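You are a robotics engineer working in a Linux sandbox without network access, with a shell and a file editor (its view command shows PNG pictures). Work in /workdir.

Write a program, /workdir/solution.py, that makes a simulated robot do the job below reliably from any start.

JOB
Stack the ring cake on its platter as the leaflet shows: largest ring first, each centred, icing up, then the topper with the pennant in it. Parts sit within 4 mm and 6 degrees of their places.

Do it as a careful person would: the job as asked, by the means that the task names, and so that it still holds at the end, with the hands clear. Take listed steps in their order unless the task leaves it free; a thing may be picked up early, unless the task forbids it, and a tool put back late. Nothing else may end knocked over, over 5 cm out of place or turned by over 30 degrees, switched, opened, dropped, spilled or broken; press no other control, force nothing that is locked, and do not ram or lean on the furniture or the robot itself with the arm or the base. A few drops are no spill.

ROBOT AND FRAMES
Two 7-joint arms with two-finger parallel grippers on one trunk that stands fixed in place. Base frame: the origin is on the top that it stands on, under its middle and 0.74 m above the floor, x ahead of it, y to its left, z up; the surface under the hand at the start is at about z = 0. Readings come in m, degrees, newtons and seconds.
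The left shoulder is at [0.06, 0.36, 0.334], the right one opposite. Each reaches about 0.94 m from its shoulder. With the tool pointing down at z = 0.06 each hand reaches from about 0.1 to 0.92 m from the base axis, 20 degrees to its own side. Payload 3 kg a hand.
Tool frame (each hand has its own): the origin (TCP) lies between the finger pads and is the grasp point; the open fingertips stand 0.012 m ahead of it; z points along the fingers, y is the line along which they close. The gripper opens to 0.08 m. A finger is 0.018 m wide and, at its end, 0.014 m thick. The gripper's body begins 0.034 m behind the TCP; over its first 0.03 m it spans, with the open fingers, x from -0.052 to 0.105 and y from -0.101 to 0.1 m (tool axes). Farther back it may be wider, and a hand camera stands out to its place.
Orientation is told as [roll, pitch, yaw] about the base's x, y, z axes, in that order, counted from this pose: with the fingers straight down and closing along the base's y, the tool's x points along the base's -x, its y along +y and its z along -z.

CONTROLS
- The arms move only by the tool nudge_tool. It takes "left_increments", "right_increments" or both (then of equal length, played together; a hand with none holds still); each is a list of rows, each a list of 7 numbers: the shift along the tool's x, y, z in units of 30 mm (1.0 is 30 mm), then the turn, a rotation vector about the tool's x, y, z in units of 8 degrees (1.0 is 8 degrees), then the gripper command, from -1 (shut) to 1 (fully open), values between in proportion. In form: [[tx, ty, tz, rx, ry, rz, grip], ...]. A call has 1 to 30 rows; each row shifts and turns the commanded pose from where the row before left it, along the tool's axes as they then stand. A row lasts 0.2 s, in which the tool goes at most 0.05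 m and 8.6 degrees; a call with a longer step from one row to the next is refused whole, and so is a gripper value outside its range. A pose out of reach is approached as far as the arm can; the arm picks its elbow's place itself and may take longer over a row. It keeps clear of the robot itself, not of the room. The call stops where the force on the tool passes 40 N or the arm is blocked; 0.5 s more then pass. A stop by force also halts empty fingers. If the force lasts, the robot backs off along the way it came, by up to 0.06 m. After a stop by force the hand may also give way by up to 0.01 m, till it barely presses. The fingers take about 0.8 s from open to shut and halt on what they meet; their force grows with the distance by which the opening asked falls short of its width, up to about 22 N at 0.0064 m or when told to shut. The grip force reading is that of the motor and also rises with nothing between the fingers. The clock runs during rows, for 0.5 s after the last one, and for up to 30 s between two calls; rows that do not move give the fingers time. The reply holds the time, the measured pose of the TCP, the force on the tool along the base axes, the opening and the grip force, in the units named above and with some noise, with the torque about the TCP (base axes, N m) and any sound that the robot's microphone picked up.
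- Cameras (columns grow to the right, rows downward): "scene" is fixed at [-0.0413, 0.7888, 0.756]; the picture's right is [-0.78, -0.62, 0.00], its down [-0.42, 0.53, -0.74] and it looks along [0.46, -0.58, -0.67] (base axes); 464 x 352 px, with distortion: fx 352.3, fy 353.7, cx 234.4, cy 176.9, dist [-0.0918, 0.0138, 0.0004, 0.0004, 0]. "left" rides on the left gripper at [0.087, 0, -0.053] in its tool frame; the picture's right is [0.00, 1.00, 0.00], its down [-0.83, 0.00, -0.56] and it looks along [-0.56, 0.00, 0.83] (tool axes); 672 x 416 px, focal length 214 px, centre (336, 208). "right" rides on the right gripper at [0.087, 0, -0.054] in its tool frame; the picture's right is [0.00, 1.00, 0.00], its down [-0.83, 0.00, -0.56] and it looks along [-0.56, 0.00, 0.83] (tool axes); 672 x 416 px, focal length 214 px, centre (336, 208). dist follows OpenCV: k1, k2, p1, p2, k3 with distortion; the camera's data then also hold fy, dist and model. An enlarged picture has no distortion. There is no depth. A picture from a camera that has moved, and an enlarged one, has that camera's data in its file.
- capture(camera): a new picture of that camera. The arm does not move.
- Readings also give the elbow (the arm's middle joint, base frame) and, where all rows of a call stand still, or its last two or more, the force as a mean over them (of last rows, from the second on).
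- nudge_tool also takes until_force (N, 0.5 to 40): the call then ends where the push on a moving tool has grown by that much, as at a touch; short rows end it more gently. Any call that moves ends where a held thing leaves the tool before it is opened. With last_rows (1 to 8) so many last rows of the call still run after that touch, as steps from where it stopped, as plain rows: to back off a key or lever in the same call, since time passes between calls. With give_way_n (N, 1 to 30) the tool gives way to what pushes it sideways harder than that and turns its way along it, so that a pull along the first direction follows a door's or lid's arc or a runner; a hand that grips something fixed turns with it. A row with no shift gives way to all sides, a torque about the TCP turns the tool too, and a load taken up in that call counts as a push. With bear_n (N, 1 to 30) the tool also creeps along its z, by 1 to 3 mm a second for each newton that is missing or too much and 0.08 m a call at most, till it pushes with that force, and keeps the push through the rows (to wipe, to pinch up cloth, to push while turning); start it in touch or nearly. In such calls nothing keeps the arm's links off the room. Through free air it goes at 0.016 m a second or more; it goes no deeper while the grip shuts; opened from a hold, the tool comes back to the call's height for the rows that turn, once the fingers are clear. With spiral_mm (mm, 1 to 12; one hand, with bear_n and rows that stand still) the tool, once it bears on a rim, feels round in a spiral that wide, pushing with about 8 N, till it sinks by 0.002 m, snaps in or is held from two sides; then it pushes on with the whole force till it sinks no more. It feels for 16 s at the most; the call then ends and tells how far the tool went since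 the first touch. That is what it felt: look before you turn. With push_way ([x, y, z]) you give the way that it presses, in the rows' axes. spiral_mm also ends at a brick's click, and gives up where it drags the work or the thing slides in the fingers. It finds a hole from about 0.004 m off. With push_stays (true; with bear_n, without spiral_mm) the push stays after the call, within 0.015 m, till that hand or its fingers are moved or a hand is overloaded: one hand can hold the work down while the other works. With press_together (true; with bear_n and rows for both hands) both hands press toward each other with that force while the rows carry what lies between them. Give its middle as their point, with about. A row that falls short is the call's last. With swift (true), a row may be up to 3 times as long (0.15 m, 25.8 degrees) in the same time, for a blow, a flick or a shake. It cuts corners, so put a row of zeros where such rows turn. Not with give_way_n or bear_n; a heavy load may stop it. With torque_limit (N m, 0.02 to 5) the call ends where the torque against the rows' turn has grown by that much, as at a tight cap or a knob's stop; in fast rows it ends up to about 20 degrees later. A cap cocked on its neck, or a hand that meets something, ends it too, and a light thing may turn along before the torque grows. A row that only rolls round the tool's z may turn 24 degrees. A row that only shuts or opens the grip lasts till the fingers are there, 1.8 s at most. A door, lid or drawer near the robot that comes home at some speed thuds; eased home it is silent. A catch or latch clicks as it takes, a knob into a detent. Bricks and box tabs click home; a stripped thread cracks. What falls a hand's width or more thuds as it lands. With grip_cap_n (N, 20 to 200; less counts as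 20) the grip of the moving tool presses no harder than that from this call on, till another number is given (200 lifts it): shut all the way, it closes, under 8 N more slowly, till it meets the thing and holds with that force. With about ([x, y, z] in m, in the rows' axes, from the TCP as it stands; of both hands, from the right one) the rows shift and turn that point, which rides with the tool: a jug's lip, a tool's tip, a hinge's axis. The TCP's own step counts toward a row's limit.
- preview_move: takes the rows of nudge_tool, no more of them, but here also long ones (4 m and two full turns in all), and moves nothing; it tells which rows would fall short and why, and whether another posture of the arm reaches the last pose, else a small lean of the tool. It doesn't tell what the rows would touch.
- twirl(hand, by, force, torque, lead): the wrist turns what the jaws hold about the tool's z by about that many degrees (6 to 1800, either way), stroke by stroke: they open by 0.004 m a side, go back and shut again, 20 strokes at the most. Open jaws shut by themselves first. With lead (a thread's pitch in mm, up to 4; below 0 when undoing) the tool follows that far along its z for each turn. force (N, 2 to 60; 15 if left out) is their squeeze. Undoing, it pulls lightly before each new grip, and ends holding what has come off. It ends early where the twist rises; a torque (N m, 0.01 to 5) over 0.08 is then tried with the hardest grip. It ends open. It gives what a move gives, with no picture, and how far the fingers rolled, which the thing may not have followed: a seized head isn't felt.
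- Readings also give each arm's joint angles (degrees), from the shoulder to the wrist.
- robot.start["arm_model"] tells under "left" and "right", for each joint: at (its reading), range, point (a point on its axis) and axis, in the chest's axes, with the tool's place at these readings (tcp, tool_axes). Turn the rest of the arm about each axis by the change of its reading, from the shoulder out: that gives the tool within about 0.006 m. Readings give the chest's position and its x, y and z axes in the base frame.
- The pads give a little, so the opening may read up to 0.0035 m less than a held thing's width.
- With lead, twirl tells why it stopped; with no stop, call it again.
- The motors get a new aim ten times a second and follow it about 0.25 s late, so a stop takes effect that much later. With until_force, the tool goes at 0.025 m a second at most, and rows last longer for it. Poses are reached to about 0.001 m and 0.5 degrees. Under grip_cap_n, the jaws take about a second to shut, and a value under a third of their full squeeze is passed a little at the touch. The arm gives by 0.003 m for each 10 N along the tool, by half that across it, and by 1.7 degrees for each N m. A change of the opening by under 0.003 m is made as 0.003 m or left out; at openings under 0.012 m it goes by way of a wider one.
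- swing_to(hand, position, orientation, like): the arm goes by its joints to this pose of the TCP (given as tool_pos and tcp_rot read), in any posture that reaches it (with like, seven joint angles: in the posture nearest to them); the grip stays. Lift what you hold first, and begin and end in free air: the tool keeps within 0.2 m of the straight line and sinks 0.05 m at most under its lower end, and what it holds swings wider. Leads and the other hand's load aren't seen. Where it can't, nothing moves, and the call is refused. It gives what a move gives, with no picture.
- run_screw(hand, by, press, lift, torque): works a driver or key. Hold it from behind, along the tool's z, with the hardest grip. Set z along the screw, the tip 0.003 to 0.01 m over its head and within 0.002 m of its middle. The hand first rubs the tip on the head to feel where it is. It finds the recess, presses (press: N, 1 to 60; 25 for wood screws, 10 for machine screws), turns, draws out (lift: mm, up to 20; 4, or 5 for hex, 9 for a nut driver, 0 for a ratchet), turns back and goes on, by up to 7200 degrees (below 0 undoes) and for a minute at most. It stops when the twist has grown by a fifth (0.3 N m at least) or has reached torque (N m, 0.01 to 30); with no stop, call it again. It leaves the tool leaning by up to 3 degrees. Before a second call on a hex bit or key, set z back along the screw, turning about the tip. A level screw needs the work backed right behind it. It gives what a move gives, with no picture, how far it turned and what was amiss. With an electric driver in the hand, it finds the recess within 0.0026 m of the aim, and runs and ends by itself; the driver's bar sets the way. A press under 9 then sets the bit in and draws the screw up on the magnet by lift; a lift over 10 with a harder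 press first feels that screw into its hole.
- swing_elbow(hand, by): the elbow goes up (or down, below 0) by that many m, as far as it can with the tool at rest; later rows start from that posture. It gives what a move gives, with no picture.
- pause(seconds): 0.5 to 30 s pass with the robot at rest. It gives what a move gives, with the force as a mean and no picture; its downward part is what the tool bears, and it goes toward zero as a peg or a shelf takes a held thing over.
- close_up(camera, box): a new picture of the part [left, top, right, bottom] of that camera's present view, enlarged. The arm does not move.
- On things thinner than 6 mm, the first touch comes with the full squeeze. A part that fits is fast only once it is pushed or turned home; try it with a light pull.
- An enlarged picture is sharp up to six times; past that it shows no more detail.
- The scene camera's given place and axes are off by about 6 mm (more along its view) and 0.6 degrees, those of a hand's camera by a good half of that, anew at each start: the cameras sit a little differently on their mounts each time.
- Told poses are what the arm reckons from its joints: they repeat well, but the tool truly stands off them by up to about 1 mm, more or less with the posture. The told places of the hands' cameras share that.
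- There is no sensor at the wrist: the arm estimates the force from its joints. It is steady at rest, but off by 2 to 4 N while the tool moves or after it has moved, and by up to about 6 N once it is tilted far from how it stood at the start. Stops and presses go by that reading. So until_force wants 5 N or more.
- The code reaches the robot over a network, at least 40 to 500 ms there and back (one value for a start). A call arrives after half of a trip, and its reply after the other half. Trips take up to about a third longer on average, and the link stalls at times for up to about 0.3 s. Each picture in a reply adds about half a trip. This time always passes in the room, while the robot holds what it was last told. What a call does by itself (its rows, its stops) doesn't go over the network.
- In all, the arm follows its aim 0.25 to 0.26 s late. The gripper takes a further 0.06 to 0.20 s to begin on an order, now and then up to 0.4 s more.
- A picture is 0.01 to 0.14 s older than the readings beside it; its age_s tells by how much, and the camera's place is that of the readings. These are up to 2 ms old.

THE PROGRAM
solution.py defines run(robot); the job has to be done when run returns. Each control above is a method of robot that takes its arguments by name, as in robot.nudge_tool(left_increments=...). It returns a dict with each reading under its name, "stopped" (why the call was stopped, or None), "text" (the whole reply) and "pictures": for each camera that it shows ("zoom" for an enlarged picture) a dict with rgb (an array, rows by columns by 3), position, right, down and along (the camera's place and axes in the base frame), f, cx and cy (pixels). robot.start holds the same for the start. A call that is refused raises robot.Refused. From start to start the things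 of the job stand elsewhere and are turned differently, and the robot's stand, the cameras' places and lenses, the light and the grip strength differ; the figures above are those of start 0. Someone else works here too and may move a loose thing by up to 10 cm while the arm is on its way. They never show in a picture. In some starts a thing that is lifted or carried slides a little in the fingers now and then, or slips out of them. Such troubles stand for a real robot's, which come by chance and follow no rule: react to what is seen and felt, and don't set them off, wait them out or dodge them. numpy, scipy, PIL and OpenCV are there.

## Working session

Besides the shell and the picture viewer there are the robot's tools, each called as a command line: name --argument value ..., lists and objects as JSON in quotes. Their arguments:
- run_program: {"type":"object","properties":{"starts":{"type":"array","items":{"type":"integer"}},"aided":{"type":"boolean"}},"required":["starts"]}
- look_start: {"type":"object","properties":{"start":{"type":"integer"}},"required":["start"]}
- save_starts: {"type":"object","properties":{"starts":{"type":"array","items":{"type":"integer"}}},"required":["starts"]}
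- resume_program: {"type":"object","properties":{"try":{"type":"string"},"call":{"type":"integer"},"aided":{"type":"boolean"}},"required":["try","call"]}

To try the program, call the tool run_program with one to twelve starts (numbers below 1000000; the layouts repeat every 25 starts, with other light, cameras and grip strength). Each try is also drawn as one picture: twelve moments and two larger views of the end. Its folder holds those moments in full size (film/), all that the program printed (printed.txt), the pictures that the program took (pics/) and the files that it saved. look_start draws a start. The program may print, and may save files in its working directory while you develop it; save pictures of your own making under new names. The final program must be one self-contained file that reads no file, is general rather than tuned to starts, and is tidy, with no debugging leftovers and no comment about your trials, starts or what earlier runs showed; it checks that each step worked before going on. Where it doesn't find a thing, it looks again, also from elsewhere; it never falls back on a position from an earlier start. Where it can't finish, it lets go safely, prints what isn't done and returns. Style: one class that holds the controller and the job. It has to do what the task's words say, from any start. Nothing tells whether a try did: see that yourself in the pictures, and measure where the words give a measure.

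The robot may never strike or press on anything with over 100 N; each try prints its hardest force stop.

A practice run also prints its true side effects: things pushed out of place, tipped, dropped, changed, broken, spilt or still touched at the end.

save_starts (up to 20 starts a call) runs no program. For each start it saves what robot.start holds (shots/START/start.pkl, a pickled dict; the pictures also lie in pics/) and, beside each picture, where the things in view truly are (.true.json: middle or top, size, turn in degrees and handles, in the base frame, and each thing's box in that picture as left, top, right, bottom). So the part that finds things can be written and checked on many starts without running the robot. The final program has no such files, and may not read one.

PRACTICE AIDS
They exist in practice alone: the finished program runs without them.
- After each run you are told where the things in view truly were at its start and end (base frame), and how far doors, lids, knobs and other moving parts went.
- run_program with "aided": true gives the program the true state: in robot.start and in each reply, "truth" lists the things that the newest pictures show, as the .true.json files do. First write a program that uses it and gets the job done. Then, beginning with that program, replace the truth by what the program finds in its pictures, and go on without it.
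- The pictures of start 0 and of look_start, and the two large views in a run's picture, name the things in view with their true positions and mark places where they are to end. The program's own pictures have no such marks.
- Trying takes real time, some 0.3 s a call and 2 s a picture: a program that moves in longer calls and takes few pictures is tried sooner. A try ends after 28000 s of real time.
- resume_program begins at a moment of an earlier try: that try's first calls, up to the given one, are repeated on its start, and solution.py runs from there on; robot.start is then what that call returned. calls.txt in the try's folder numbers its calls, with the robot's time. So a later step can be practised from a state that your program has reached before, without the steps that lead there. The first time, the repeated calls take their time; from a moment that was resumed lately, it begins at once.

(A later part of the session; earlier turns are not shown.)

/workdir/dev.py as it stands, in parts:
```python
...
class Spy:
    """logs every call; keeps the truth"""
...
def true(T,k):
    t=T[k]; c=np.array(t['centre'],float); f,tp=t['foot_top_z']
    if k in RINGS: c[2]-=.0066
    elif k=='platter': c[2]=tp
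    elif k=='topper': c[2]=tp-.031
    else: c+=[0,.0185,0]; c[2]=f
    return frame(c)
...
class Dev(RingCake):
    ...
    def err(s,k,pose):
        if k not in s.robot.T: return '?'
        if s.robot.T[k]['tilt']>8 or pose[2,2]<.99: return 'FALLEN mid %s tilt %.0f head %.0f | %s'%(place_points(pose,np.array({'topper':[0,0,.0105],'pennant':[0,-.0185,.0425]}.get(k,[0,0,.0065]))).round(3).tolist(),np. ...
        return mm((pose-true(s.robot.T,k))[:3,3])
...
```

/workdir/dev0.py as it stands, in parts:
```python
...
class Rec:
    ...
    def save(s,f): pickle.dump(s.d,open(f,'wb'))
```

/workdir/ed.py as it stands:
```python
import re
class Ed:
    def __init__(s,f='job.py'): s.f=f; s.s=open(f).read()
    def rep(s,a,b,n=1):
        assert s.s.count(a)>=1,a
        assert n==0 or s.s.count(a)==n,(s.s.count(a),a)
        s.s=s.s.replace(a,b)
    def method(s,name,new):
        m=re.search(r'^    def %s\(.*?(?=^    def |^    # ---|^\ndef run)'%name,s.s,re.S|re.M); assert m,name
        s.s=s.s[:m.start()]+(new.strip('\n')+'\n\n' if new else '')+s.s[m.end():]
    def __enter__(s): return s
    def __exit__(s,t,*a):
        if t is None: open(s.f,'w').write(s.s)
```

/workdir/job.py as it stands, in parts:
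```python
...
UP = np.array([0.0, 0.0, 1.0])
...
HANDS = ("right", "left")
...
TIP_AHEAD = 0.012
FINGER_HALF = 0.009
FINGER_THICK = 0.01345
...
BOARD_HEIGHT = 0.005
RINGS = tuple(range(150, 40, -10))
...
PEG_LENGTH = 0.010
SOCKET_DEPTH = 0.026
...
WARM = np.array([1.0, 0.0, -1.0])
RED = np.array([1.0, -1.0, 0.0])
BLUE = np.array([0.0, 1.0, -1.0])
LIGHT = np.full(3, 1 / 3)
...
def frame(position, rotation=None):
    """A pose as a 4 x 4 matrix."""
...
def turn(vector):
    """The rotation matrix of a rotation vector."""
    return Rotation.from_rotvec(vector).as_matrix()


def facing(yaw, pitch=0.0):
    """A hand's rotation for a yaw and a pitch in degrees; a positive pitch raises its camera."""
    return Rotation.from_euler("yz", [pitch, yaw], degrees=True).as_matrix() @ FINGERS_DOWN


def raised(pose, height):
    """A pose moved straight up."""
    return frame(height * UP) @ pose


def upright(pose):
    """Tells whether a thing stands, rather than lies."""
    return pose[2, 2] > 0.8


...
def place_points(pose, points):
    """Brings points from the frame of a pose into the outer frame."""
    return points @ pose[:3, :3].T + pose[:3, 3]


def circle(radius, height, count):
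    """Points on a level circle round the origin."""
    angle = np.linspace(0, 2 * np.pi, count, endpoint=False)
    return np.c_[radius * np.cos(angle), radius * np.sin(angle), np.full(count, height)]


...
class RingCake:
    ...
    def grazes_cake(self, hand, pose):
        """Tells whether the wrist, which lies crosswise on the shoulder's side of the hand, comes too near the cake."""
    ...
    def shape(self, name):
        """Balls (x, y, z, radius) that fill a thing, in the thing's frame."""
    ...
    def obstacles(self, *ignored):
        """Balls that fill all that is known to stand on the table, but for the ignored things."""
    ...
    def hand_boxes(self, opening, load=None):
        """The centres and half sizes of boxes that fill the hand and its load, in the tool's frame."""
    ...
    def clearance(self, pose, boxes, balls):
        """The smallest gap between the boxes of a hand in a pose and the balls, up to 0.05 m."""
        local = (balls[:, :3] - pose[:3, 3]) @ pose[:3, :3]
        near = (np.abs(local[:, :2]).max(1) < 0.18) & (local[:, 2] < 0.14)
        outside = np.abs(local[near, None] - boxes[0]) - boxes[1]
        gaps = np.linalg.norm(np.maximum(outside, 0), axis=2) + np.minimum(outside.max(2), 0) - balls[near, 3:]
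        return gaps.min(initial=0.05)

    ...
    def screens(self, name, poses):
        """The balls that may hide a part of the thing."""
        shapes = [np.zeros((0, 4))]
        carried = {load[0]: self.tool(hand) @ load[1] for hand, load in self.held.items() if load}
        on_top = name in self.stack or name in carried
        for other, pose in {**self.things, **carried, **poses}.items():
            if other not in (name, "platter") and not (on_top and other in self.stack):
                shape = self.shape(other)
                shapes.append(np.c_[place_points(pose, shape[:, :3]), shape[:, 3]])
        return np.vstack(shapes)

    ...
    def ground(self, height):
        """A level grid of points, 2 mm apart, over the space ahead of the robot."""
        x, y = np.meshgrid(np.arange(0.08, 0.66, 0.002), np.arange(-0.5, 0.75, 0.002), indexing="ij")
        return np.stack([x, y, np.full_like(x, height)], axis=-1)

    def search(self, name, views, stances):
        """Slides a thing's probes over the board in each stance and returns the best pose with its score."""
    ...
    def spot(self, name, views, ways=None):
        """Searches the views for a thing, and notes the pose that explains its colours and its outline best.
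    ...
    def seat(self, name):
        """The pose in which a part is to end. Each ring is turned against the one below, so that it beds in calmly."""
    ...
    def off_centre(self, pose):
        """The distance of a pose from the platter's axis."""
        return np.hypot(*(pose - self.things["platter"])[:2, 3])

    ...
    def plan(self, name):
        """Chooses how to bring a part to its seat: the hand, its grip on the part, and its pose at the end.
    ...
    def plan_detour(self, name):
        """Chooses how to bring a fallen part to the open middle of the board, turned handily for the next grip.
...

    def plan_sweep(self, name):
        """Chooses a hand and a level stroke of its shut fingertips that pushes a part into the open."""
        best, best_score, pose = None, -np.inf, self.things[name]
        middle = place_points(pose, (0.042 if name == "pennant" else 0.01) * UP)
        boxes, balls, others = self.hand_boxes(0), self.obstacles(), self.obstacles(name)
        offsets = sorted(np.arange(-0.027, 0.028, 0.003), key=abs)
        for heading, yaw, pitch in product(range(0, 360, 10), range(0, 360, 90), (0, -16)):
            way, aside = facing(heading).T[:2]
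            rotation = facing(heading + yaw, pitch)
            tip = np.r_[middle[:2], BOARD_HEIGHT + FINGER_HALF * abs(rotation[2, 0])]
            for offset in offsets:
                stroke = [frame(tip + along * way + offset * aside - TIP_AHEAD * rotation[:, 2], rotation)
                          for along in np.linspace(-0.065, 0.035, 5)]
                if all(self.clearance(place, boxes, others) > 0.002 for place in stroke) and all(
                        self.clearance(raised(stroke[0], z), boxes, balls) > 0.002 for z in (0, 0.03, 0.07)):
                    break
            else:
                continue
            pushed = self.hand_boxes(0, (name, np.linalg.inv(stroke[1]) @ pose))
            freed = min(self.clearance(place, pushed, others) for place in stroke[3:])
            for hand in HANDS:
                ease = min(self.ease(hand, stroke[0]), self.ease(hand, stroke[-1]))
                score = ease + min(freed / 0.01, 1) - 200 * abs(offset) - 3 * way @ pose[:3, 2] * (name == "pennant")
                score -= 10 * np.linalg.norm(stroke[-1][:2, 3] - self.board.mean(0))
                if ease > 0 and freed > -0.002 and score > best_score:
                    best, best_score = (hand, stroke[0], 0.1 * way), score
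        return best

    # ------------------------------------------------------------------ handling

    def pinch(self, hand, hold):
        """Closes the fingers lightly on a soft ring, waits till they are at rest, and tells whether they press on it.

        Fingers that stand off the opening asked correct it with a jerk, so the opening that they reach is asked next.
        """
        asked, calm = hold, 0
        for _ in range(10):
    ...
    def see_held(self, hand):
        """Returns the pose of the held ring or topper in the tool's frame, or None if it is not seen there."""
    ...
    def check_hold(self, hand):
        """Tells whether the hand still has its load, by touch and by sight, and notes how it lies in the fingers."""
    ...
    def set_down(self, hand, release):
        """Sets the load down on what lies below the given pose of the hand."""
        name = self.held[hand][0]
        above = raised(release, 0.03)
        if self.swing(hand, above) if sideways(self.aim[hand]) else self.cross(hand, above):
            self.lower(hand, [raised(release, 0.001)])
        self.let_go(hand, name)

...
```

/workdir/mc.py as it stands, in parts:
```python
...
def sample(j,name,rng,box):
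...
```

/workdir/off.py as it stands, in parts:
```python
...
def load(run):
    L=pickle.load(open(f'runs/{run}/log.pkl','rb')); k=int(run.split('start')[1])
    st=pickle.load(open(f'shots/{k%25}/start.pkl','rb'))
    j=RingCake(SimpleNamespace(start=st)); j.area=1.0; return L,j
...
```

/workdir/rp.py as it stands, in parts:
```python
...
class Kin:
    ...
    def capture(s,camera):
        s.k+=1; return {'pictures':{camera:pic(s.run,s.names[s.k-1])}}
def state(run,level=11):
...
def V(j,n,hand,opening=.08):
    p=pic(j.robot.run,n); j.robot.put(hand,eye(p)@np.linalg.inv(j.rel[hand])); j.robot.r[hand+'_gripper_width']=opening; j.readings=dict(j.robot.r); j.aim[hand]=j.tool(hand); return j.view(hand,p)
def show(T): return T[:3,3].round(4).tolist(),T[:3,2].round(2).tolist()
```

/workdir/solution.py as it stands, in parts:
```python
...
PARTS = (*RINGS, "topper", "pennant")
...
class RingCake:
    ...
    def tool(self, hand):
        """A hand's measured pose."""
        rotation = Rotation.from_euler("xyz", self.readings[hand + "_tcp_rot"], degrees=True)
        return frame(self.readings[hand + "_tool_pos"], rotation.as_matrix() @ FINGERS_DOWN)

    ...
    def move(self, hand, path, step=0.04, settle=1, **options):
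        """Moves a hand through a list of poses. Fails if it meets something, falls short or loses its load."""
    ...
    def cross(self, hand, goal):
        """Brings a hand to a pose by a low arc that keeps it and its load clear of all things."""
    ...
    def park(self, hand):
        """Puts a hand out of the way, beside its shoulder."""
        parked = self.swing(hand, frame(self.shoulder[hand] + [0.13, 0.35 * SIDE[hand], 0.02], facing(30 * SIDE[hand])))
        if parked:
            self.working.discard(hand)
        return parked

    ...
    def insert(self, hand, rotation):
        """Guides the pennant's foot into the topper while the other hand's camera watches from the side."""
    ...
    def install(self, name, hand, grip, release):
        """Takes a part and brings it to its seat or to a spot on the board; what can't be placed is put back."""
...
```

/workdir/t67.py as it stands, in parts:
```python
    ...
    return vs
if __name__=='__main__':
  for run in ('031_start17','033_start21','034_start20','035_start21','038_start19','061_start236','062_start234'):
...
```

View /workdir/v1.png

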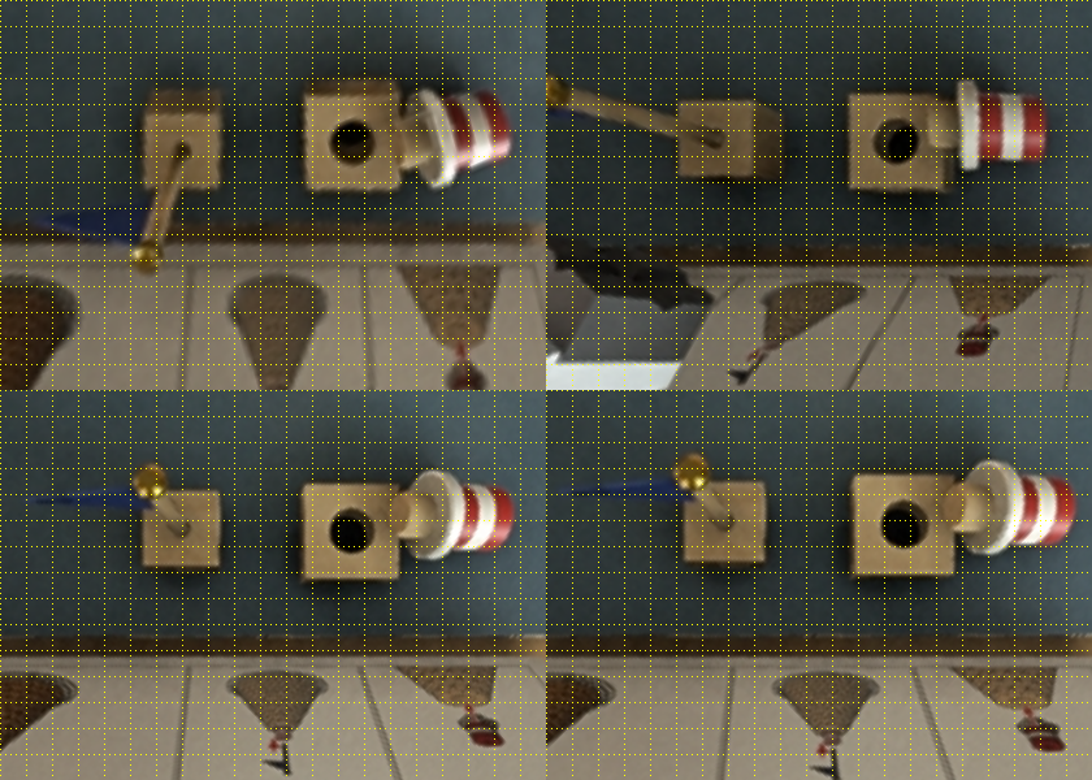

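```bash
cd /workdir && python - <<'E'
from ed import Ed
with Ed() as e:
    e.rep("""SWING_HEIGHT = 0.32
""","""SWING_HEIGHT = 0.32
SLIDE = 0.022  # so far the topper or the pennant may slide down in the fingers and still be held
""")
    e.rep("""        fits = [self.fit([view], {name: (raised(pose, -slide) @ squeeze, (0.002, give, 0.03))}, 0.005)
                for slide, give in ((0, 0), (0.005, 0.003), (0.011, 0.003))]
        shares = np.array([fit[1][name] for fit in fits])
        best = np.argmax(shares + [0.08, 0, 0])
""","""        slides = np.arange(0, 0.012 if name in RINGS else SLIDE + 0.001, 0.0055)
        fits = [self.fit([view], {name: (raised(pose, -slide) @ squeeze, (0.002, min(slide, 0.003), 0.03))}, 0.005)
                for slide in slides]
        shares = np.array([fit[1][name] for fit in fits])
        best = np.argmax(shares + 0.08 * (slides == 0))
""")
    e.rep("if shares[best] < 0.4 or slide > 0.014:","if shares[best] < 0.4 or slide > slides[-1] + 0.003:")
    e.rep("""        if self.check_hold(hand) and name in RINGS and np.linalg.norm((self.held[hand][1] - held)[:3, 3]) > 0.004:
            self.set_down(hand, grasp)
""","""        if self.check_hold(hand) and upright(self.things[name]):
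            if np.linalg.norm((self.held[hand][1] - held)[:3, 3]) > 0.004:  # it has slid
                self.set_down(hand, self.things[name] @ np.linalg.inv(self.held[hand][1]))
""")
E
cat > t72.py <<'E'
from rp import *
j=state('069_start253'); hand,grip,rel=j.plan('topper'); print(hand,show(j.things['topper']@grip))
for n in (433,435,440,445):
    v=V(j,n,'right',.022); j.look=lambda *a:v; j.held['right']=('topper',np.linalg.inv(grip))
    f0=j.fit; S=[]
    def fit(*a,**k):
        r=f0(*a,**k); S.append(round(r[1]['topper'],2)); return r
    j.fit=fit; r=j.see_held('right'); j.fit=f0
    print(n,S,r is not None and (show(r@grip),))
E
python t72.py
```

```text
right ([0.4847, 0.2252, 0.038], [0.0, 0.0, -1.0])
433 [np.float64(0.51), np.float64(0.5), np.float64(0.59), np.float64(0.78), np.float64(0.78)] (([0.0017, 0.0004, 0.0206], [-0.01, -0.0, 1.0]),)
435 [np.float64(0.3), np.float64(0.39), np.float64(0.38), np.float64(0.79), np.float64(0.79)] (([0.0015, 0.0004, 0.0206], [-0.03, -0.01, 1.0]),)
440 [np.float64(0.32), np.float64(0.37), np.float64(0.39), np.float64(0.81), np.float64(0.81)] (([0.0017, 0.0005, 0.0197], [-0.01, -0.0, 1.0]),)
445 [np.float64(0.33), np.float64(0.38), np.float64(0.39), np.float64(0.81), np.float64(0.81)] (([0.0017, 0.0004, 0.0194], [-0.01, -0.0, 1.0]),)
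```

```bash
cd /workdir && python - <<'E'
from ed import Ed
with Ed() as e:
    e.rep("""        boxes = self.hand_boxes(self.opening[hand], load)
        balls = self.obstacles(load and load[0])
""","""        boxes = self.hand_boxes(self.opening[hand], load, 0 if not load or load[0] in RINGS else SLIDE)
        balls = self.obstacles(load and load[0])
""")
    e.rep('''    def hand_boxes(self, opening, load=None):
        """The centres and half sizes of boxes that fill the hand and its load, in the tool's frame."""''','''    def hand_boxes(self, opening, load=None, slide=0.0):
        """The centres and half sizes of boxes that fill the hand and its load, in the tool's frame."""''')
    e.rep("""            centres = np.vstack([centres, place_points(load[1], shape[:, :3])])
            halves = np.vstack([halves, 0.8 * np.repeat(shape[:, 3:], 3, axis=1)])
""","""            centres = np.vstack([centres, place_points(load[1], shape[:, :3]) + slide / 2 * UP])
            halves = np.vstack([halves, 0.8 * shape[:, 3:] + slide / 2 * UP])
""")
    e.rep("""        gap = {"topper": PEG_LENGTH, "pennant": SOCKET_DEPTH + 0.006}.get(name, 0) + 0.014
""","""        gap = {"topper": PEG_LENGTH + SLIDE, "pennant": SOCKET_DEPTH + SLIDE}.get(name, 0) + 0.014
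""")
    e.rep("""for y in (0, -0.003, 0.003) for z in np.arange(-0.003, 0.016, 0.003)]""","""for y in (0, -0.003, 0.003) for z in np.arange(-0.003, SLIDE, 0.003)]""")
    e.rep('''class RingCake:
''','''def block(centre, width, height):
    """Points that mark off the sides and the top of a square block on the board."""
    across = np.linspace(-width / 2, width / 2, 7)
    return np.array([[centre[0] + x, centre[1] + y, BOARD_HEIGHT + z, 0] for x, y in product(across, across)
                     for z in (np.linspace(0.003, height, 3) if max(abs(x), abs(y)) > 0.49 * width else [height])])


class RingCake:
''')
    e.rep("""        for name, holder in (("topper", (0.005, 0.024)), ("pennant", (0.01, 0.018))):
            if name in self.things:
                self.fixtures = np.vstack([self.fixtures, [*self.things[name][:2, 3], *holder]])
""","""        for name, holder in (("topper", (0.037, 0.013)), ("pennant", (0.029, 0.025))):
            if name in self.things:
                self.fixtures = np.vstack([self.fixtures, block(self.things[name][:2, 3], *holder)])
""")
E
cat > t73.py <<'E'
from rp import *
j=state('069_start249'); print(j.things['pennant'][:3,3],j.things['topper'][:3,3])
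vs=[V(j,n,'left') for n in (470,475,479,483)]
# height of the pennant's holder: the plane in which the hole lies at the same place in all views
ims=[]
for z in (.02,.025,.03):
    row=[]
    for v in vs:
        x,y=np.meshgrid(np.arange(.455,.515,.0005),np.arange(.18,.24,.0005),indexing='ij')
        c=j.sample(v,np.stack([x,y,np.full_like(x,z)],-1)); im=np.nan_to_num(np.exp(c+j.cast['left'])-8).clip(0,255).astype(np.uint8)[:120,:120].copy()
        im[60,::3]=im[::3,57]=(255,255,0); row.append(im)
    ims.append(np.hstack(row))
Image.fromarray(np.vstack(ims)).resize((800,600),Image.BICUBIC).save('v1.png')
E
python t73.py
```

```text
[0.48472445 0.20866339 0.004     ] [0.48487208 0.27477165 0.018     ]
```

View /workdir/v1.png

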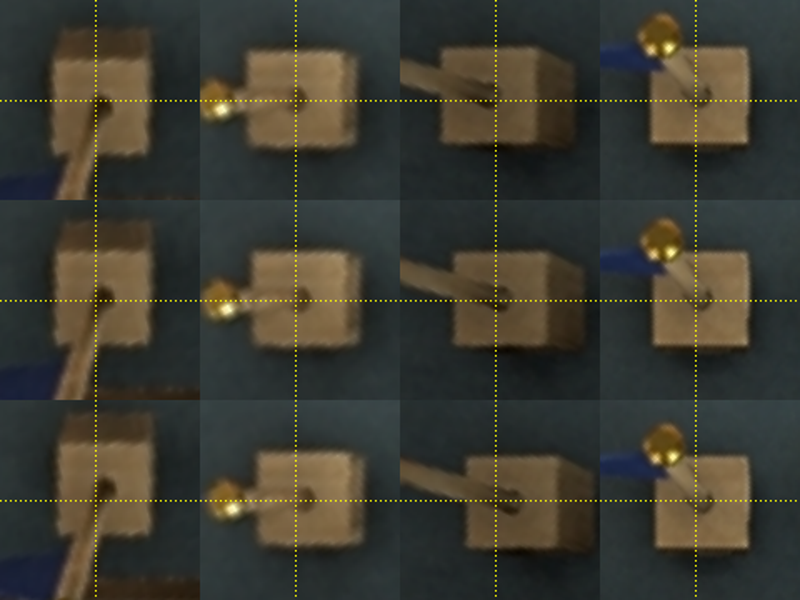

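```bash
cd /workdir && python - <<'E'
from ed import Ed
with Ed() as e:
    e.rep('("pennant", (0.029, 0.025))','("pennant", (0.029, 0.02))')
    e.method('plan_sweep','''
    def plan_sweep(self, name):
        """Chooses a hand and a level stroke of its shut fingertips that pushes a part into the open."""
        best, best_score, pose = None, -np.inf, self.things[name]
        middle = place_points(pose, (0.042 if name == "pennant" else 0.01) * UP)
        boxes, own, others = self.hand_boxes(0), self.balls(name, pose), self.obstacles(name)
        others = others[np.linalg.norm(others[:, :2] - middle[:2], axis=1) < 0.24]
        offsets = sorted(np.arange(-0.024, 0.025, 0.004), key=abs)
        for heading, yaw, pitch in product(range(0, 360, 10), range(0, 360, 90), (0, -16, 16)):
            way, aside = facing(heading).T[:2]
            rotation = facing(heading + yaw, pitch)
            tip = np.r_[middle[:2], BOARD_HEIGHT + FINGER_HALF * abs(rotation[2, 0])]
            for offset in offsets:
                start = frame(tip - 0.09 * way + offset * aside - TIP_AHEAD * rotation[:, 2], rotation)
                for _ in range(3):
                    gap = self.clearance(start, boxes, own)
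                    start = frame((gap - 0.004) * way) @ start
                if gap < 0.006 and all(self.clearance(raised(start, z), boxes, others) > 0.002 for z in (0, 0.03, 0.07)):
                    break
            else:
                continue
            pushed = self.hand_boxes(0, (name, np.linalg.inv(frame(0.004 * way) @ start) @ pose))
            for length in np.arange(0.015, 0.076, 0.015):
                end = frame(length * way) @ start
                freed = self.clearance(end, pushed, others)
                if freed < -0.002 or self.clearance(end, boxes, others) < 0.002:
                    break
                for hand in HANDS:
                    ease = min(self.ease(hand, start), self.ease(hand, end))
                    score = ease + min(freed / 0.01, 1) + 30 * length - 100 * abs(offset)
                    score -= 3 * way @ pose[:3, 2] * (name == "pennant")
                    score -= 10 * np.linalg.norm(middle[:2] + length * way[:2] - self.board.mean(0))
                    if ease > 0 and score > best_score:
                        best, best_score = (hand, start, length * way), score
        return best
''')
    e.method('obstacles','''
    def balls(self, name, pose):
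        """Balls that fill a thing in a pose."""
        shape = self.shape(name)
        return np.c_[place_points(pose, shape[:, :3]), shape[:, 3]]

    def obstacles(self, *ignored):
        """Balls that fill all that is known to stand on the table, but for the ignored things."""
        return np.vstack([self.fixtures, *(self.balls(*thing) for thing in self.things.items() if thing[0] not in ignored)])
''')
    e.rep("""                shape = self.shape(other)
                shapes.append(np.c_[place_points(pose, shape[:, :3]), shape[:, 3]])
""","""                shapes.append(self.balls(other, pose))
""")
E
rm /tmp/st_*.pkl; cat > mc.py <<'E'
"""which resting poses of a fallen part have a plan"""
from rp import *
import time,sys
def gap(j,name,pose):
    P=j.balls(name,pose); B=j.obstacles(name)
    return (np.linalg.norm(P[:,None,:3]-B[None,:,:3],axis=2)-P[:,3:]-B[None,:,3]).min()
def sample(j,name,rng,box):
    while True:
        xy=rng.uniform(*box)
        if name=='topper': z,tilt=.021,99
        elif name=='pennant': z,tilt=.008,89
        else: z,tilt=.005,0
        R=Rotation.from_euler('zyz',[rng.choice([0,180]) if name=='pennant' else 0,tilt,rng.uniform(0,360)],degrees=True).as_matrix()
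        pose=frame([*xy,z],R); d=gap(j,name,pose); P=j.balls(name,pose)
        inside=any((np.abs(P[:,:2]-j.home[k][:2,3]).max(1)<w).any() for k,w in(('topper',.018),('pennant',.0145)))
        if d>-.001 and not inside and (P[:,0]+P[:,3]).max()<j.board[1,0]+.012 and j.off_centre(pose)>.09: return pose,d
def chain(j,name):
    k=''
    for _ in range(4):
        if j.plan(name): return k+'P'
        if name not in RINGS and j.plan_detour(name): return k+'D'
        s=j.plan_sweep(name)
        if not s: return k+'-'
        k+='s'; j.things[name]=frame(s[2]*(1-.004/np.linalg.norm(s[2])))@j.things[name]
    return k+'-'
if __name__=='__main__':
    run,name,n=sys.argv[1],sys.argv[2],int(sys.argv[3]); name=int(name) if name.isdigit() else name
    j=state(run,RINGS.index(name) if name in RINGS else 11); rng=np.random.default_rng(0); py=j.things['platter'][1,3]
    if name=='pennant': j.things['topper']=j.seat('topper'); j.stack.append('topper')
    box=([.37,py-.14],[.53,py+.12]) if len(sys.argv)<5 else ([.2,py-.25],[.53,py+.25]) if sys.argv[4]=='all' else ([.11,py-.2],[.2,py+.15])
    cnt={}; t0=time.time()
    for i in range(n):
        pose,d=sample(j,name,rng,box); j.things[name]=pose; k=chain(j,name); cnt[k]=cnt.get(k,0)+1
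        if '-' in k: print('  ',k,(pose[:2,3]-[0,py]).round(3).tolist(),'head %.0f'%np.degrees(np.arctan2(pose[1,2],pose[0,2])),'gap %.3f'%d,(j.things[name][:2,3]-[0,py]).round(3).tolist(),flush=True)
    print(name,cnt,time.time()-t0)
E
export OMP_NUM_THREADS=1 OPENBLAS_NUM_THREADS=1; cat > t70.py <<'E'
from mc import *
j=state('069_start249')
vs=[V(j,n,'left') for n in (475,479,483)]
print(j.spot('topper',vs),show(j.things['topper']))
for f in (j.plan,j.plan_detour,j.plan_sweep):
    t=time.time(); r=f('topper'); print(f.__name__,r and (r[0],show(r[1]),r[1][:3,0].round(2),r[2].round(3)),time.time()-t)
print(chain(j,'topper'))
E
python t70.py;  (timeout 500 python mc.py 069_start249 topper 120 > mc_t.txt &  timeout 500 python mc.py 069_start249 pennant 80 > mc_p.txt; wait); cat mc_t.txt mc_p.txt
```

```text
True ([0.48, 0.3001, 0.0252], [-0.03, 0.95, -0.32])
plan None 0.04807925224304199
plan_detour None 0.4535987377166748
plan_sweep ('left', ([0.3936, 0.3095, 0.019], [-0.28, 0.0, -0.96]), array([ 0.96, -0.  , -0.28]), array([ 0.03, -0.  ,  0.  ])) 1.818084478378296
ssD
   - [0.512, -0.081] head -136 gap 0.015 [0.512, -0.081]
   - [0.497, -0.08] head 19 gap 0.009 [0.497, -0.08]
   s- [0.45, -0.002] head -77 gap 0.004 [0.444, -0.012]
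   - [0.491, -0.007] head -26 gap -0.000 [0.491, -0.007]
   - [0.425, -0.028] head -12 gap 0.012 [0.425, -0.028]
   - [0.508, -0.076] head 51 gap 0.006 [0.508, -0.076]
   s- [0.444, -0.008] head -76 gap 0.009 [0.438, -0.018]
   sss- [0.483, 0.073] head -7 gap 0.014 [0.508, 0.054]
   - [0.521, -0.088] head -176 gap 0.011 [0.521, -0.088]
   - [0.514, -0.051] head 86 gap -0.000 [0.514, -0.051]
   - [0.398, 0.012] head -15 gap -0.000 [0.398, 0.012]
   ss- [0.453, -0.02] head 103 gap 0.007 [0.442, -0.039]
   - [0.459, -0.039] head -135 gap 0.000 [0.459, -0.039]
   s- [0.474, -0.075] head -24 gap 0.006 [0.485, -0.073]
   - [0.514, -0.024] head 146 gap -0.001 [0.514, -0.024]
topper {'D': 96, '-': 10, 'P': 7, 's-': 3, 'sss-': 1, 'sD': 2, 'ss-': 1} 126.4784152507782
   ssss- [0.37, 0.083] head 12 gap 0.019 [0.226, 0.101]
   ssss- [0.45, -0.002] head -77 gap 0.004 [0.444, 0.175]
   ssss- [0.393, 0.034] head 60 gap 0.010 [0.366, -0.07]
   ssss- [0.39, 0.049] head 69 gap 0.013 [0.368, -0.077]
   ssss- [0.401, 0.113] head -169 gap 0.007 [0.39, 0.113]
   sss- [0.505, -0.014] head 171 gap 0.009 [0.533, -0.022]
   ss- [0.397, 0.07] head 135 gap 0.025 [0.401, 0.033]
pennant {'D': 47, 'ssss-': 5, 'P': 14, 'sD': 7, 'ssD': 2, 'sssD': 3, 'sss-': 1, 'ss-': 1} 276.32958793640137
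```

```bash
cd /workdir && python - <<'E'
from ed import Ed
with Ed() as e:
    e.method('plan_sweep','''
    def openness(self, spot, balls):
        """Rates the room that an open hand finds at a spot, turned any way: 1 with room to spare, 0 or less if tight."""
        boxes, poses = self.hand_boxes(0.04), [frame([*spot[:2], 0.02], facing(yaw)) for yaw in range(0, 360, 30)]
        return np.mean([min(self.clearance(pose, boxes, balls) / 0.005, 1) - all(
            self.grazes_cake(hand, pose) for hand in HANDS) for pose in poses])

    def plan_sweep(self, name):
        """Chooses a hand and a level stroke of its shut fingertips that pushes a part into the open."""
        best, best_score, pose = None, -np.inf, self.things[name]
        middle = place_points(pose, (0.042 if name == "pennant" else 0.01) * UP)
        boxes, own, others = self.hand_boxes(0), self.balls(name, pose), self.obstacles(name)
        others = others[np.linalg.norm(others[:, :2] - middle[:2], axis=1) < 0.25]
        fingers, offsets = [part[4:] for part in boxes], sorted(np.arange(-0.024, 0.025, 0.004), key=abs)
        for heading in range(0, 360, 10):
            way, aside = facing(heading).T[:2]
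            gains = {length: self.openness(middle + length * way, others) for length in np.arange(0.015, 0.08, 0.015)}
            for yaw, pitch, roll in product(range(0, 360, 90), (0, -16, 16), (0, -16, 16)):
                rotation = facing(heading + yaw, pitch) @ turn(np.radians([roll, 0, 0]))
                tip = np.r_[middle[:2], BOARD_HEIGHT + np.abs(rotation[2, :2]) @ [FINGER_HALF, FINGER_THICK]]
                for offset in offsets:
                    start = frame(tip - 0.09 * way + offset * aside - TIP_AHEAD * rotation[:, 2], rotation)
                    for _ in range(3):
                        gap = self.clearance(start, fingers, own)
                        start = frame((gap - 0.004) * way) @ start
                    if gap < 0.006 and all(self.clearance(raised(start, z), boxes, balls) > 0.002
                                           for z in (0, 0.03, 0.07) for balls in (others, own)):
                        break
                else:
                    continue
                ease, hand = max((self.ease(hand, start), hand) for hand in HANDS)
                pushed = self.hand_boxes(0, (name, np.linalg.inv(frame(0.004 * way) @ start) @ pose))
                for length, gain in gains.items():
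                    end = frame(length * way) @ start
                    if min(ease, self.ease(hand, end), self.clearance(end, pushed, others) + 0.002,
                           self.clearance(end, boxes, others) - 0.002) <= 0:
                        break
                    score = gain + ease / 5 + 3 * length - 20 * abs(offset) - (abs(pitch) + abs(roll)) / 200
                    score -= 0.6 * way @ pose[:3, 2] * (name == "pennant")
                    if score > best_score:
                        best, best_score = (hand, start, length * way), score
        return best
''')
E
export OMP_NUM_THREADS=1 OPENBLAS_NUM_THREADS=1; python t70.py;  (timeout 540 python mc.py 069_start249 topper 120 > mc_t.txt &  timeout 540 python mc.py 069_start249 pennant 60 > mc_p.txt; wait); cat mc_t.txt mc_p.txt
```

```text
True ([0.48, 0.3001, 0.0252], [-0.03, 0.95, -0.32])
plan None 0.04838275909423828
plan_detour None 0.4520912170410156
plan_sweep ('left', ([0.5163, 0.3125, 0.0221], [0.15, -0.35, -0.92]), array([-0.9 ,  0.33, -0.28]), array([-0.028,  0.01 ,  0.   ])) 14.655123949050903
sD
   ssss- [0.512, -0.081] head -136 gap 0.015 [0.533, -0.048]
   s- [0.497, -0.08] head 19 gap 0.009 [0.497, -0.069]
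   - [0.491, -0.007] head -26 gap -0.000 [0.491, -0.007]
   s- [0.508, -0.076] head 51 gap 0.006 [0.51, -0.065]
   sss- [0.521, -0.088] head -176 gap 0.011 [0.53, -0.057]
   ssss- [0.514, -0.051] head 86 gap -0.000 [0.518, -0.066]
   s- [0.453, -0.02] head 103 gap 0.007 [0.463, -0.025]
   ssss- [0.37, 0.083] head 12 gap 0.019 [0.183, 0.167]
pennant {'D': 35, 'ssss-': 1, 'P': 13, 'sD': 11} 245.27609825134277
```

```bash
cd /workdir && python - <<'E'
from ed import Ed
with Ed() as e:
    e.method('openness','''
    def openness(self, spot, balls):
        """Rates the room that an open hand finds at a spot, turned any way: 1 with room to spare, below 0 if tight."""
        boxes, poses = self.hand_boxes(0.04), [frame([*spot[:2], 0.02], facing(yaw)) for yaw in range(0, 360, 30)]
        reached = [max(self.ease(hand, pose) for hand in HANDS) > 0 for pose in poses]
        return np.mean([min(self.clearance(pose, boxes, balls) / 0.005, 1) for pose in poses]) + np.mean(reached) - 1
''')
E
cat > t74.py <<'E'
from mc import *
for run in ('069_start253','069_start249'):
    j=state(run,10); py=j.things['platter'][1,3]; print(run,j.board.round(3).tolist())
    for x in (.12,.14,.16,.18,.2,.22):
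        row=''
        for y in np.arange(-.3,.31,.03):
            j.things[50]=frame([x,py+y,0.005*(x>.2)]); p=j.plan(50) if j.off_centre(j.things[50])>.115 else 0
            row+=' %4s'%('#' if p==0 else '-' if not p else p[0][0]+'%d'%round(np.degrees(np.arccos(min(1,-p[1][2,2])))))
        print(x,row)
E
python t74.py; cat > t75.py <<'E'
from mc import *
j=state('069_start253',10)
N=[(459,'left'),(463,'left'),(467,'left'),(471,'left'),(478,'right'),(484,'left'),(491,'right'),(497,'left'),(503,'right'),(526,'left'),(533,'right')]
g=j.ground(0); j.area=(g[...,0]>.1)&(g[...,0]<j.board[1,0]+.02)&(g[...,1]>j.board[0,1]-.02)&(g[...,1]<j.board[1,1]+.02)
j.things.pop(50,None)
for n,h in N:
    v=V(j,n,h); pose,score=j.search(50,[v],[frame([0,0,0])])
    p,sh,_=j.fit([v],{50:(frame([.158,.206,0]),(.005,0,0))},.004)
    P=np.stack([circle(r,.009,24)+[.158,.206,0] for r in (.0166,.003,.033)]); c=j.sample(v,P)
    print(n,v.eye[:3,3].round(2),show(pose)[0],'%.2f'%score,'fit',show(p[50])[0],'%.2f'%sh[50],[np.nanmean(c@w,1).round(2).tolist() for w in (WARM,BLUE,RED,LIGHT)])
E
python t75.py
```

```text
069_start253 [[0.198, -0.344], [0.522, 0.532]]
0.12   r18  r10   r0   r0   r0   r0   r0   r0  l32  l40  l40  r40    -    -    -    -    -    -    -    -  l40
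0.14   r18  r10   r0   r0   r0   r0   r0   r0  l32  l40  l40  r40    -    -    -    -    -    -    -    -  l40
0.16   r18  r10   r0   r0   r0   r0   r0   r0   r0  l40  r40  r40    -    -    -    -    -    -    -  l40  l40
0.18   r18  r10   r0   r0   r0   r0   r0   r0   r0  r32    -    -    -    -    -    -    -    -  l40  l40  l40
0.2   r10   r0   r0   r0   r0   r0   r0   r0  l40    #    #    #    -    -    -    -    -  l40  l40  l40  l40
0.22   r10   r0   r0   r0   r0   r0   r0  l32    #    #    #    #    #    -    -  l40  l40  l40  l40  l40  l32
069_start249 [[0.196, -0.294], [0.522, 0.584]]
0.12   r10   r0   r0   r0   r0   r0   r0  r24  l40  l40  r40    -    -    -    -    -    -    -    -  l40  l32
0.14   r10   r0   r0   r0   r0   r0   r0  r18  l40  r40  r40    -    -    -    -    -    -    -  l40  l40  l32
0.16    r0   r0   r0   r0   r0   r0   r0  r18  l40  r40    -    -    -    -    -    -    -    -  l40  l40  l32
0.18    r0   r0   r0   r0   r0   r0   r0  r10  l40  r40    -    -    -    -    -    -    -  l40  l40  l32  l32
0.2    r0   r0   r0   r0   r0   r0   r0   r0  r40    #    #    #    -    -    -  l40  l40  l40  l40  l32  l24
0.22    r0   r0   r0   r0   r0   r0   r0   r0    #    #    #    #    #    -    -  l40  l40  l40  l32  l32  l24
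459 [0.3  0.2  0.36] [0.488, 0.226, 0.0] 0.38 fit [0.1557, 0.2045, 0.0] 0.20 [[0.81, 1.07, 0.64], [0.54, 0.57, 0.41], [0.27, 0.5, 0.23], [0.6, -1.35, 0.27]]
463 [0.49 0.23 0.36] [0.176, 0.188, 0.0] 0.45 fit [0.158, 0.206, 0.0] 0.00 [[0.87, 0.88, 0.69], [0.55, 0.57, 0.43], [0.32, 0.31, 0.26], [0.12, 0.5, 0.18]]
467 [0.3  0.2  0.35] [0.488, 0.226, 0.0] 0.37 fit [0.1559, 0.2046, 0.0] 0.23 [[0.82, 0.97, 0.64], [0.55, 0.43, 0.41], [0.27, 0.54, 0.23], [0.53, -1.38, 0.21]]
471 [0.3  0.2  0.36] [0.516, 0.162, 0.0] 0.37 fit [0.1559, 0.2054, 0.0] 0.23 [[0.81, 1.0, 0.64], [0.54, 0.5, 0.41], [0.27, 0.51, 0.23], [0.6, -1.37, 0.26]]
478 [0.37 0.09 0.36] [0.51, 0.16, 0.0] 0.50 fit [0.1558, 0.2064, 0.0] 0.12 [[0.83, 1.05, 0.64], [0.55, 0.63, 0.4], [0.28, 0.42, 0.24], [0.45, -1.12, 0.19]]
484 [0.36 0.38 0.36] [0.49, 0.222, 0.0] 0.40 fit [0.1566, 0.2043, 0.0] 0.15 [[0.8, 1.07, 0.64], [0.54, 0.65, 0.41], [0.27, 0.43, 0.23], [0.53, -1.05, 0.22]]
491 [ 0.37 -0.19  0.36] [0.302, 0.294, 0.0] 0.46 fit [0.158, 0.206, 0.0] 0.00 [[0.81, 0.93, 0.48], [0.54, 0.6, 0.3], [0.27, 0.32, 0.18], [0.62, -0.37, 0.57]]
497 [0.28 0.23 0.36] [0.49, 0.226, 0.0] 0.39 fit [0.1574, 0.207, 0.0] 0.24 [[0.82, 0.98, 0.64], [0.54, 0.57, 0.41], [0.28, 0.41, 0.23], [0.56, -1.2, 0.25]]
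503 [ 0.29 -0.05  0.36] [0.288, 0.312, 0.0] 0.47 fit [0.1573, 0.2078, 0.0] 0.32 [[0.83, 1.06, 0.63], [0.55, 0.64, 0.4], [0.29, 0.42, 0.24], [0.51, -1.07, 0.21]]
526 [0.28 0.23 0.36] [0.49, 0.224, 0.0] 0.39 fit [0.157, 0.2069, 0.0] 0.25 [[0.82, 0.89, 0.64], [0.54, 0.53, 0.41], [0.28, 0.36, 0.23], [0.55, -1.16, 0.24]]
533 [ 0.29 -0.05  0.36] [0.288, 0.312, 0.0] 0.46 fit [0.1562, 0.2073, 0.0] 0.27 [[0.82, 0.97, 0.64], [0.53, 0.51, 0.4], [0.29, 0.46, 0.24], [0.39, -1.3, 0.09]]
```

```bash
cd /workdir && cat > dev2.py <<'E'
import sys,os,pickle; sys.path.insert(0,'/workdir')
import dev,rp
from dev import *
class Done(Exception): pass
class Loop(Dev):
    limit=99; stored=None; next_count=None
    def attempt(s,name):
        if PARTS.index(name)>s.limit: raise Done
        if s.stored:
            p,s.stored=s.stored,None; return s.install(name,*p)
        super().attempt(name)
    def pick(s,h,name,grip):
        if s.held[h]: s.count=s.next_count; return True
        return super().pick(h,name,grip)
    def check(s,name):
        if any(k not in s.robot.T for k in(name,'platter')): s.robot.capture(camera='scene')
        return super().check(name)
    def fetch(s,name):
        """from the cake to above the home"""
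        pose=s.things[name]; s.things[name]=s.home[name]; s.stack.remove(name); plan=RingCake.plan(s,name); s.things[name]=pose; s.stack.append(name)
        hand,grip,release=plan
        if name=='pennant':
            h,g,_=RingCake.plan(s,name)
            ok=RingCake.pick(s,h,name,g); s.move(h,[raised(s.aim[h],.02)]); hand=h; plan=(h,g,release)
        else: ok=RingCake.pick(s,hand,name,np.linalg.inv(s.seat(name))@release if name!='topper' else np.linalg.inv(frame(pose[:3,3],pose[:3,:3]))@frame(release[:3,3]+pose[:3,3]-s.seat(name)[:3,3],release[:3,:3]))
        if not ok: return False
        s.things[name]=s.home[name]; s.stored=plan
        return s.cross(hand,raised(s.home[name]@grip,.03)) and s.held[hand] is not None
def run(robot,src,level,name=None,cycles=0,seed=0,top=20):
    out=os.getcwd(); os.chdir('/workdir'); j0=rp.state(src,min(level,11)); os.chdir(out)
    sys.stdout=open('out.txt','w',buffering=1); spy=Spy(robot); j=Loop.__new__(Loop); j.__dict__.update(j0.__dict__); j.robot=spy
    j.readings=spy.start; j.aim={h:j.tool(h) for h in HANDS}; j.opening={h:.08 for h in HANDS}; j.working=set(HANDS); j.done=level; j.rng=np.random.default_rng(seed)
    if level>11: j.things['topper']=j.seat('topper'); j.stack.append('topper')
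    for c in('scene','left','right'): spy.capture(camera=c)
    def build():
        try: j.build()
        except Done: pass
    try:
        j.check(PARTS[level-1])
        if name: j.limit=PARTS.index(name)
        build()
        for k in range(cycles):
            if j.done!=j.limit+1: break
            j.next_count=int(j.rng.integers(0,top)); print('CYCLE',k,j.next_count,spy.time)
            if not j.fetch(name):
                print('fetch failed'); j.stored=None
                for h in HANDS:
                    if j.held[h]: j.set_down(h,j.things[name]@np.linalg.inv(j.held[h][1]))
            j.done=j.limit; build()
        print('DONE',j.done,j.limit)
        for h in sorted(j.working): j.park(h)
    except Exception:
        import traceback; traceback.print_exc(file=sys.stdout)
    finally:
        spy.capture(camera='scene')
        print('END',' '.join('%s:%s'%(k,','.join('%.0f'%x for x in (true(spy.T,k)-true(spy.T,'platter'))[:2,3]*1000)+('/%d'%spy.T[k]['tilt'] if spy.T[k]['tilt']>2 else '')) for k in PARTS if k in spy.T),spy.time)
        pickle.dump(spy.log,open('log.pkl','wb'))
E
cat > st2.sh <<'E'
printf 'import sys; sys.path.insert(0,"/workdir")\nimport dev2\ndef run(robot): dev2.run(robot,%s)\n' "$1" > /workdir/solution.py
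E
cat > rep2.sh <<'E'
grep -E "CYCLE|DONE|END|FAIL|LOST|INJECT|UNSEEN|DETOUR|SWEEP|REFUSED|MOVED|Not in|icing down|Error|fetch|None [0-9]|blocked" runs/$1_start*/out.txt | grep -v "^   !.*\(left the tool\|as was asked\|thud\)" | cut -c1-${2:-150}
E
python -c "
import rp
rp.state('069_start253'); rp.state('069_start249')"; sed -n 378,381p runs/069_start249/calls.txt; sed -n 375,377p runs/069_start253/calls.txt; sh st2.sh "'069_start249',11"
```

```text
378 536.8 s nudge_tool
379 539.1 s swing_to
380 540.2 s nudge_tool
381 540.3 s capture
375 489.5 s swing_to
376 490.4 s nudge_tool
377 490.5 s capture
```

resume_program --try "069_start249" --call 380 --aided true

```text
start 249: the program ran to its end; ended at 800 s after 175 calls; force stops 0; side effects: none; picture: runs/070_start249/film.png
truly, at the start (base frame, m): almond cake ring middle [0.44, -0.205, 0.012], turned -90.0 degrees; almond cake ring middle [0.445, -0.025, 0.012], turned -90.0 degrees; almond cake ring middle [0.45, 0.495, 0.012], turned -90.0 degrees; almond cake ring middle [0.285, 0.055, 0.012], turned -90.0 degrees; almond cake ring middle [0.31, 0.435, 0.012], turned -90.0 degrees; almond cake ring middle [0.295, -0.09, 0.012], turned -90.0 degrees; almond cake ring middle [0.29, -0.225, 0.012], turned -90.0 degrees; almond cake ring middle [0.47, 0.12, 0.012], turned -90.0 degrees; almond cake ring middle [0.465, 0.36, 0.012], turned -90.0 degrees; almond cake ring middle [0.33, 0.548, 0.012], turned -90.0 degrees; almond cake ring middle [0.44, -0.205, 0.012], turned -90.0 degrees; striped cake topper middle [0.485, 0.275, 0.029], turned -90.0 degrees; cake pennant middle [0.485, 0.19, 0.046], turned -90.0 degrees; ring cake leaflet middle [0.63, 0.145, 0.133], turned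 -90.0 degrees; pastry board middle [0.36, 0.145, 0.013], turned -90.0 degrees; cake platter middle [0.3, 0.25, 0.015], turned -90.0 degrees
truly, at the end (base frame, m): almond cake ring middle [0.3, 0.25, 0.032], turned 10.0 degrees; almond cake ring middle [0.299, 0.249, 0.045], turned -66.0 degrees; almond cake ring middle [0.3, 0.25, 0.058], turned -141.0 degrees; almond cake ring middle [0.3, 0.25, 0.071], turned -96.0 degrees; almond cake ring middle [0.3, 0.25, 0.084], turned -141.0 degrees; almond cake ring middle [0.3, 0.251, 0.097], turned -66.0 degrees; almond cake ring middle [0.3, 0.25, 0.11], turned -80.0 degrees; almond cake ring middle [0.3, 0.25, 0.123], turned -65.0 degrees; almond cake ring middle [0.3, 0.25, 0.136], turned -110.0 degrees; almond cake ring middle [0.3, 0.25, 0.149], turned -156.0 degrees; almond cake ring middle [0.301, 0.251, 0.162], turned -51.0 degrees; striped cake topper middle [0.301, 0.25, 0.178], turned 130.0 degrees; cake pennant middle [0.303, 0.23, 0.215], turned -83.0 degrees
```

```bash
cd /workdir && cp job_v10.py solution.py; cut -c1-170 runs/070_start249/out.txt | head -70
```

```text
   see platter 0.99 0.2,0.3,0.0 
   see 50 1.00 -0.0,0.7,-0.4 
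   ZOOM 50 1.00 0.0,0.7,3.2 icing 0.13
   HOLE 50 0.19 
   check 50  0.8,0.4,0.0 true 1.0,0.0,130.4 0 546.0
PLAN topper ('right', ([0.485, 0.275, 0.038], 30, 0), ([0.301, 0.251, 0.188], 30, 0)) 546.0 10
   see topper 0.90 -0.0,-0.1,-0.0 
   see topper 0.83 0.0,-0.0,-0.0 
   grip 0.017 0.023 21.5 z 0.0381 
   held topper 0.77 d -0.4,0.3,-0.0 err 0.1,-0.1,0.2 tilt 0.2/0 0.023 21.6
   ! 562.3 nudge_tool stopped in row 4 (right hand): the held thing left the tool; the commanded pose is now the measured one None 
   held topper 0.29 UNSEEN [0.476, 0.362, 0.02] tilt 99 yaw 106.0 0.0173 0.2
   LOST topper [0.4424, 0.2684, 0.1767] 575.9
   SPOT topper True 0.96 FALLEN mid [0.474, 0.362, 0.021] tilt 102 head -13 | [0.476, 0.362, 0.02] tilt 99 yaw 106.0 40
   SPOT topper True 1.00 FALLEN mid [0.475, 0.362, 0.021] tilt 100 head -14 | [0.476, 0.362, 0.02] tilt 99 yaw 106.0 48
   check topper FAIL 164.2,114.0,-145.7 true 176.0,112.0,-14.0 99 597.7
   see platter 0.95 -0.8,0.3,0.0 
   see 50 1.00 -1.1,0.7,-0.4 
   ZOOM 50 1.00 -1.1,0.6,3.1 icing 0.14
   HOLE 50 0.19 
   check 50  0.6,0.3,0.0 true 1.0,0.0,130.4 0 604.1
PLAN topper None 604.1 53
DETOUR topper ('left', ([0.475, 0.362, 0.024], -14, 0), ([0.359, -0.005, 0.024], 5, 0)) 604.1 53
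   see topper 0.59 FALLEN mid [0.474, 0.362, 0.021] tilt 99 head -14 | [0.476, 0.362, 0.02] tilt 99 yaw 106.0 
   see topper 0.73 FALLEN mid [0.477, 0.361, 0.02] tilt 104 head -15 | [0.476, 0.362, 0.02] tilt 99 yaw 106.0 
   grip 0.017 0.0302 26.5 z 0.0233 
   held topper 0.67 d 0.0,0.0,0.0 err FALLEN mid [0.476, 0.361, 0.05] tilt 104 head -15 | [0.475, 0.362, 0.05] tilt 99 yaw 106.0 tilt 103.6/99 0.0302 26.4
   SPOT topper True 0.97 FALLEN mid [0.36, -0.004, 0.02] tilt 102 head 5 | [0.36, -0.005, 0.02] tilt 99 yaw 126.0 74
   SPOT topper True 1.00 FALLEN mid [0.36, -0.004, 0.02] tilt 100 head 5 | [0.36, -0.005, 0.02] tilt 99 yaw 126.0 82
   check topper FAIL 50.3,-255.8,-145.9 true 60.0,-255.0,-14.0 99 652.1
   see platter 0.99 -0.1,-0.0,0.0 
   see 50 1.00 -0.3,0.4,-0.4 
   ZOOM 50 1.00 -0.3,0.5,3.5 icing 0.13
   HOLE 50 0.20 
   check 50  0.8,0.5,0.0 true 1.0,0.0,130.4 0 659.2
PLAN topper ('right', ([0.372, -0.003, 0.024], 5, 25), ([0.303, 0.245, 0.19], 120, 75)) 659.2 87
   see topper 0.75 FALLEN mid [0.36, -0.004, 0.02] tilt 100 head 6 | [0.36, -0.005, 0.02] tilt 99 yaw 126.0 
   see topper 0.69 FALLEN mid [0.36, -0.004, 0.02] tilt 100 head 5 | [0.36, -0.005, 0.02] tilt 99 yaw 126.0 
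   grip 0.017 0.0229 18.5 z 0.0247 
   held topper 0.55 d 0.0,0.0,0.0 err FALLEN mid [0.359, -0.004, 0.051] tilt 100 head 5 | [0.359, -0.004, 0.05] tilt 99 yaw 127.0 tilt 99.5/99 0.0229 18.9
   held topper 0.54 d 0.0,0.0,0.0 err 0.1,-1.0,-0.9 tilt 0.1/0 0.0229 19.1
   REFUSED swing_to {'hand': 'right', 'position': [0.25552651441853996, 0.20533985560595172, 0.32], 'orientation': [0.0, 20.000000000000004, -135.0], 'like': [74.22963786
   ! 694.2 nudge_tool None None ['right hand out of reach, approached as far as the arm can: row 17 (row 17: the arm would meet the other arm; short by 0.008 m and 8.0 de
   see platter 0.96 -0.8,-0.0,0.0 
   see topper 0.96 -0.7,-0.3,1.0 
   check topper  -0.5,0.3,0.0 true 0.0,1.0,142.0 0 705.6
PLAN pennant ('right', ([0.485, 0.209, 0.075], 90, 0), ([0.299, 0.251, 0.244], 90, 0)) 705.6 113
   see pennant 0.39 0.6,0.7,1.0 
   see pennant 0.62 0.5,0.9,1.0 
   grip 0.0 0.0061 27.3 z 0.0751 
   see platter 0.92 0.3,0.7,0.0 
   sight 0.94 ('0.0,0.0,37.4', [0.5, -2.4], '0.1,0.0,0.6', 'yaw -92', -91.0, 3)
   sight 0.91 ('0.5,-0.7,2.7', [-0.5, -0.8], '0.1,0.1,0.3', 'yaw -88', -89.0, 1)
   sight 0.90 ('0.0,0.1,2.5', [-0.2, -0.0], '0.1,0.2,0.4', 'yaw -91', -91.0, 0)
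   sight 0.70 ('0.4,-3.7,-25.7', [-0.5, 3.9], '0.3,0.3,0.3', 'yaw -90', -91.0, 4)
   check pennant FAIL 0.5,-3.6,0.3 true 0.0,-1.5,147.0 4 750.6
PLAN pennant ('right', ([0.3, 0.253, 0.243], 90, 4), ([0.3, 0.251, 0.243], 90, 0)) 750.6 141
   see platter 0.90 0.2,0.8,0.0 
   see platter 0.96 0.4,0.8,0.0 
   grip 0.0 0.0053 27.1 z 0.2433 
   see platter 0.92 0.3,0.7,0.0 
   sight 0.94 ('-0.4,4.0,37.6', [2.1, -3.9], '-0.4,-0.5,0.3', 'yaw -99', -94.0, 7)
   sight 0.93 ('0.1,0.5,2.9', [-2.4, -3.7], '-0.4,-0.1,0.1', 'yaw -85', -85.0, 4)
   sight 0.70 ('-0.1,0.5,-26.0', [0.2, -2.7], '-0.1,0.1,0.1', 'yaw -82', -83.0, 3)
   check pennant  0.1,0.6,0.0 true 3.0,-1.5,147.0 3 787.6
DONE 13 99
END 150:0,0 140:-1,-1 130:0,0 120:0,0 110:0,0 100:0,1 90:0,0 80:0,0 70:0,0 60:0,0 50:1,1 topper:1,0 pennant:3,-2/3 799.9
```

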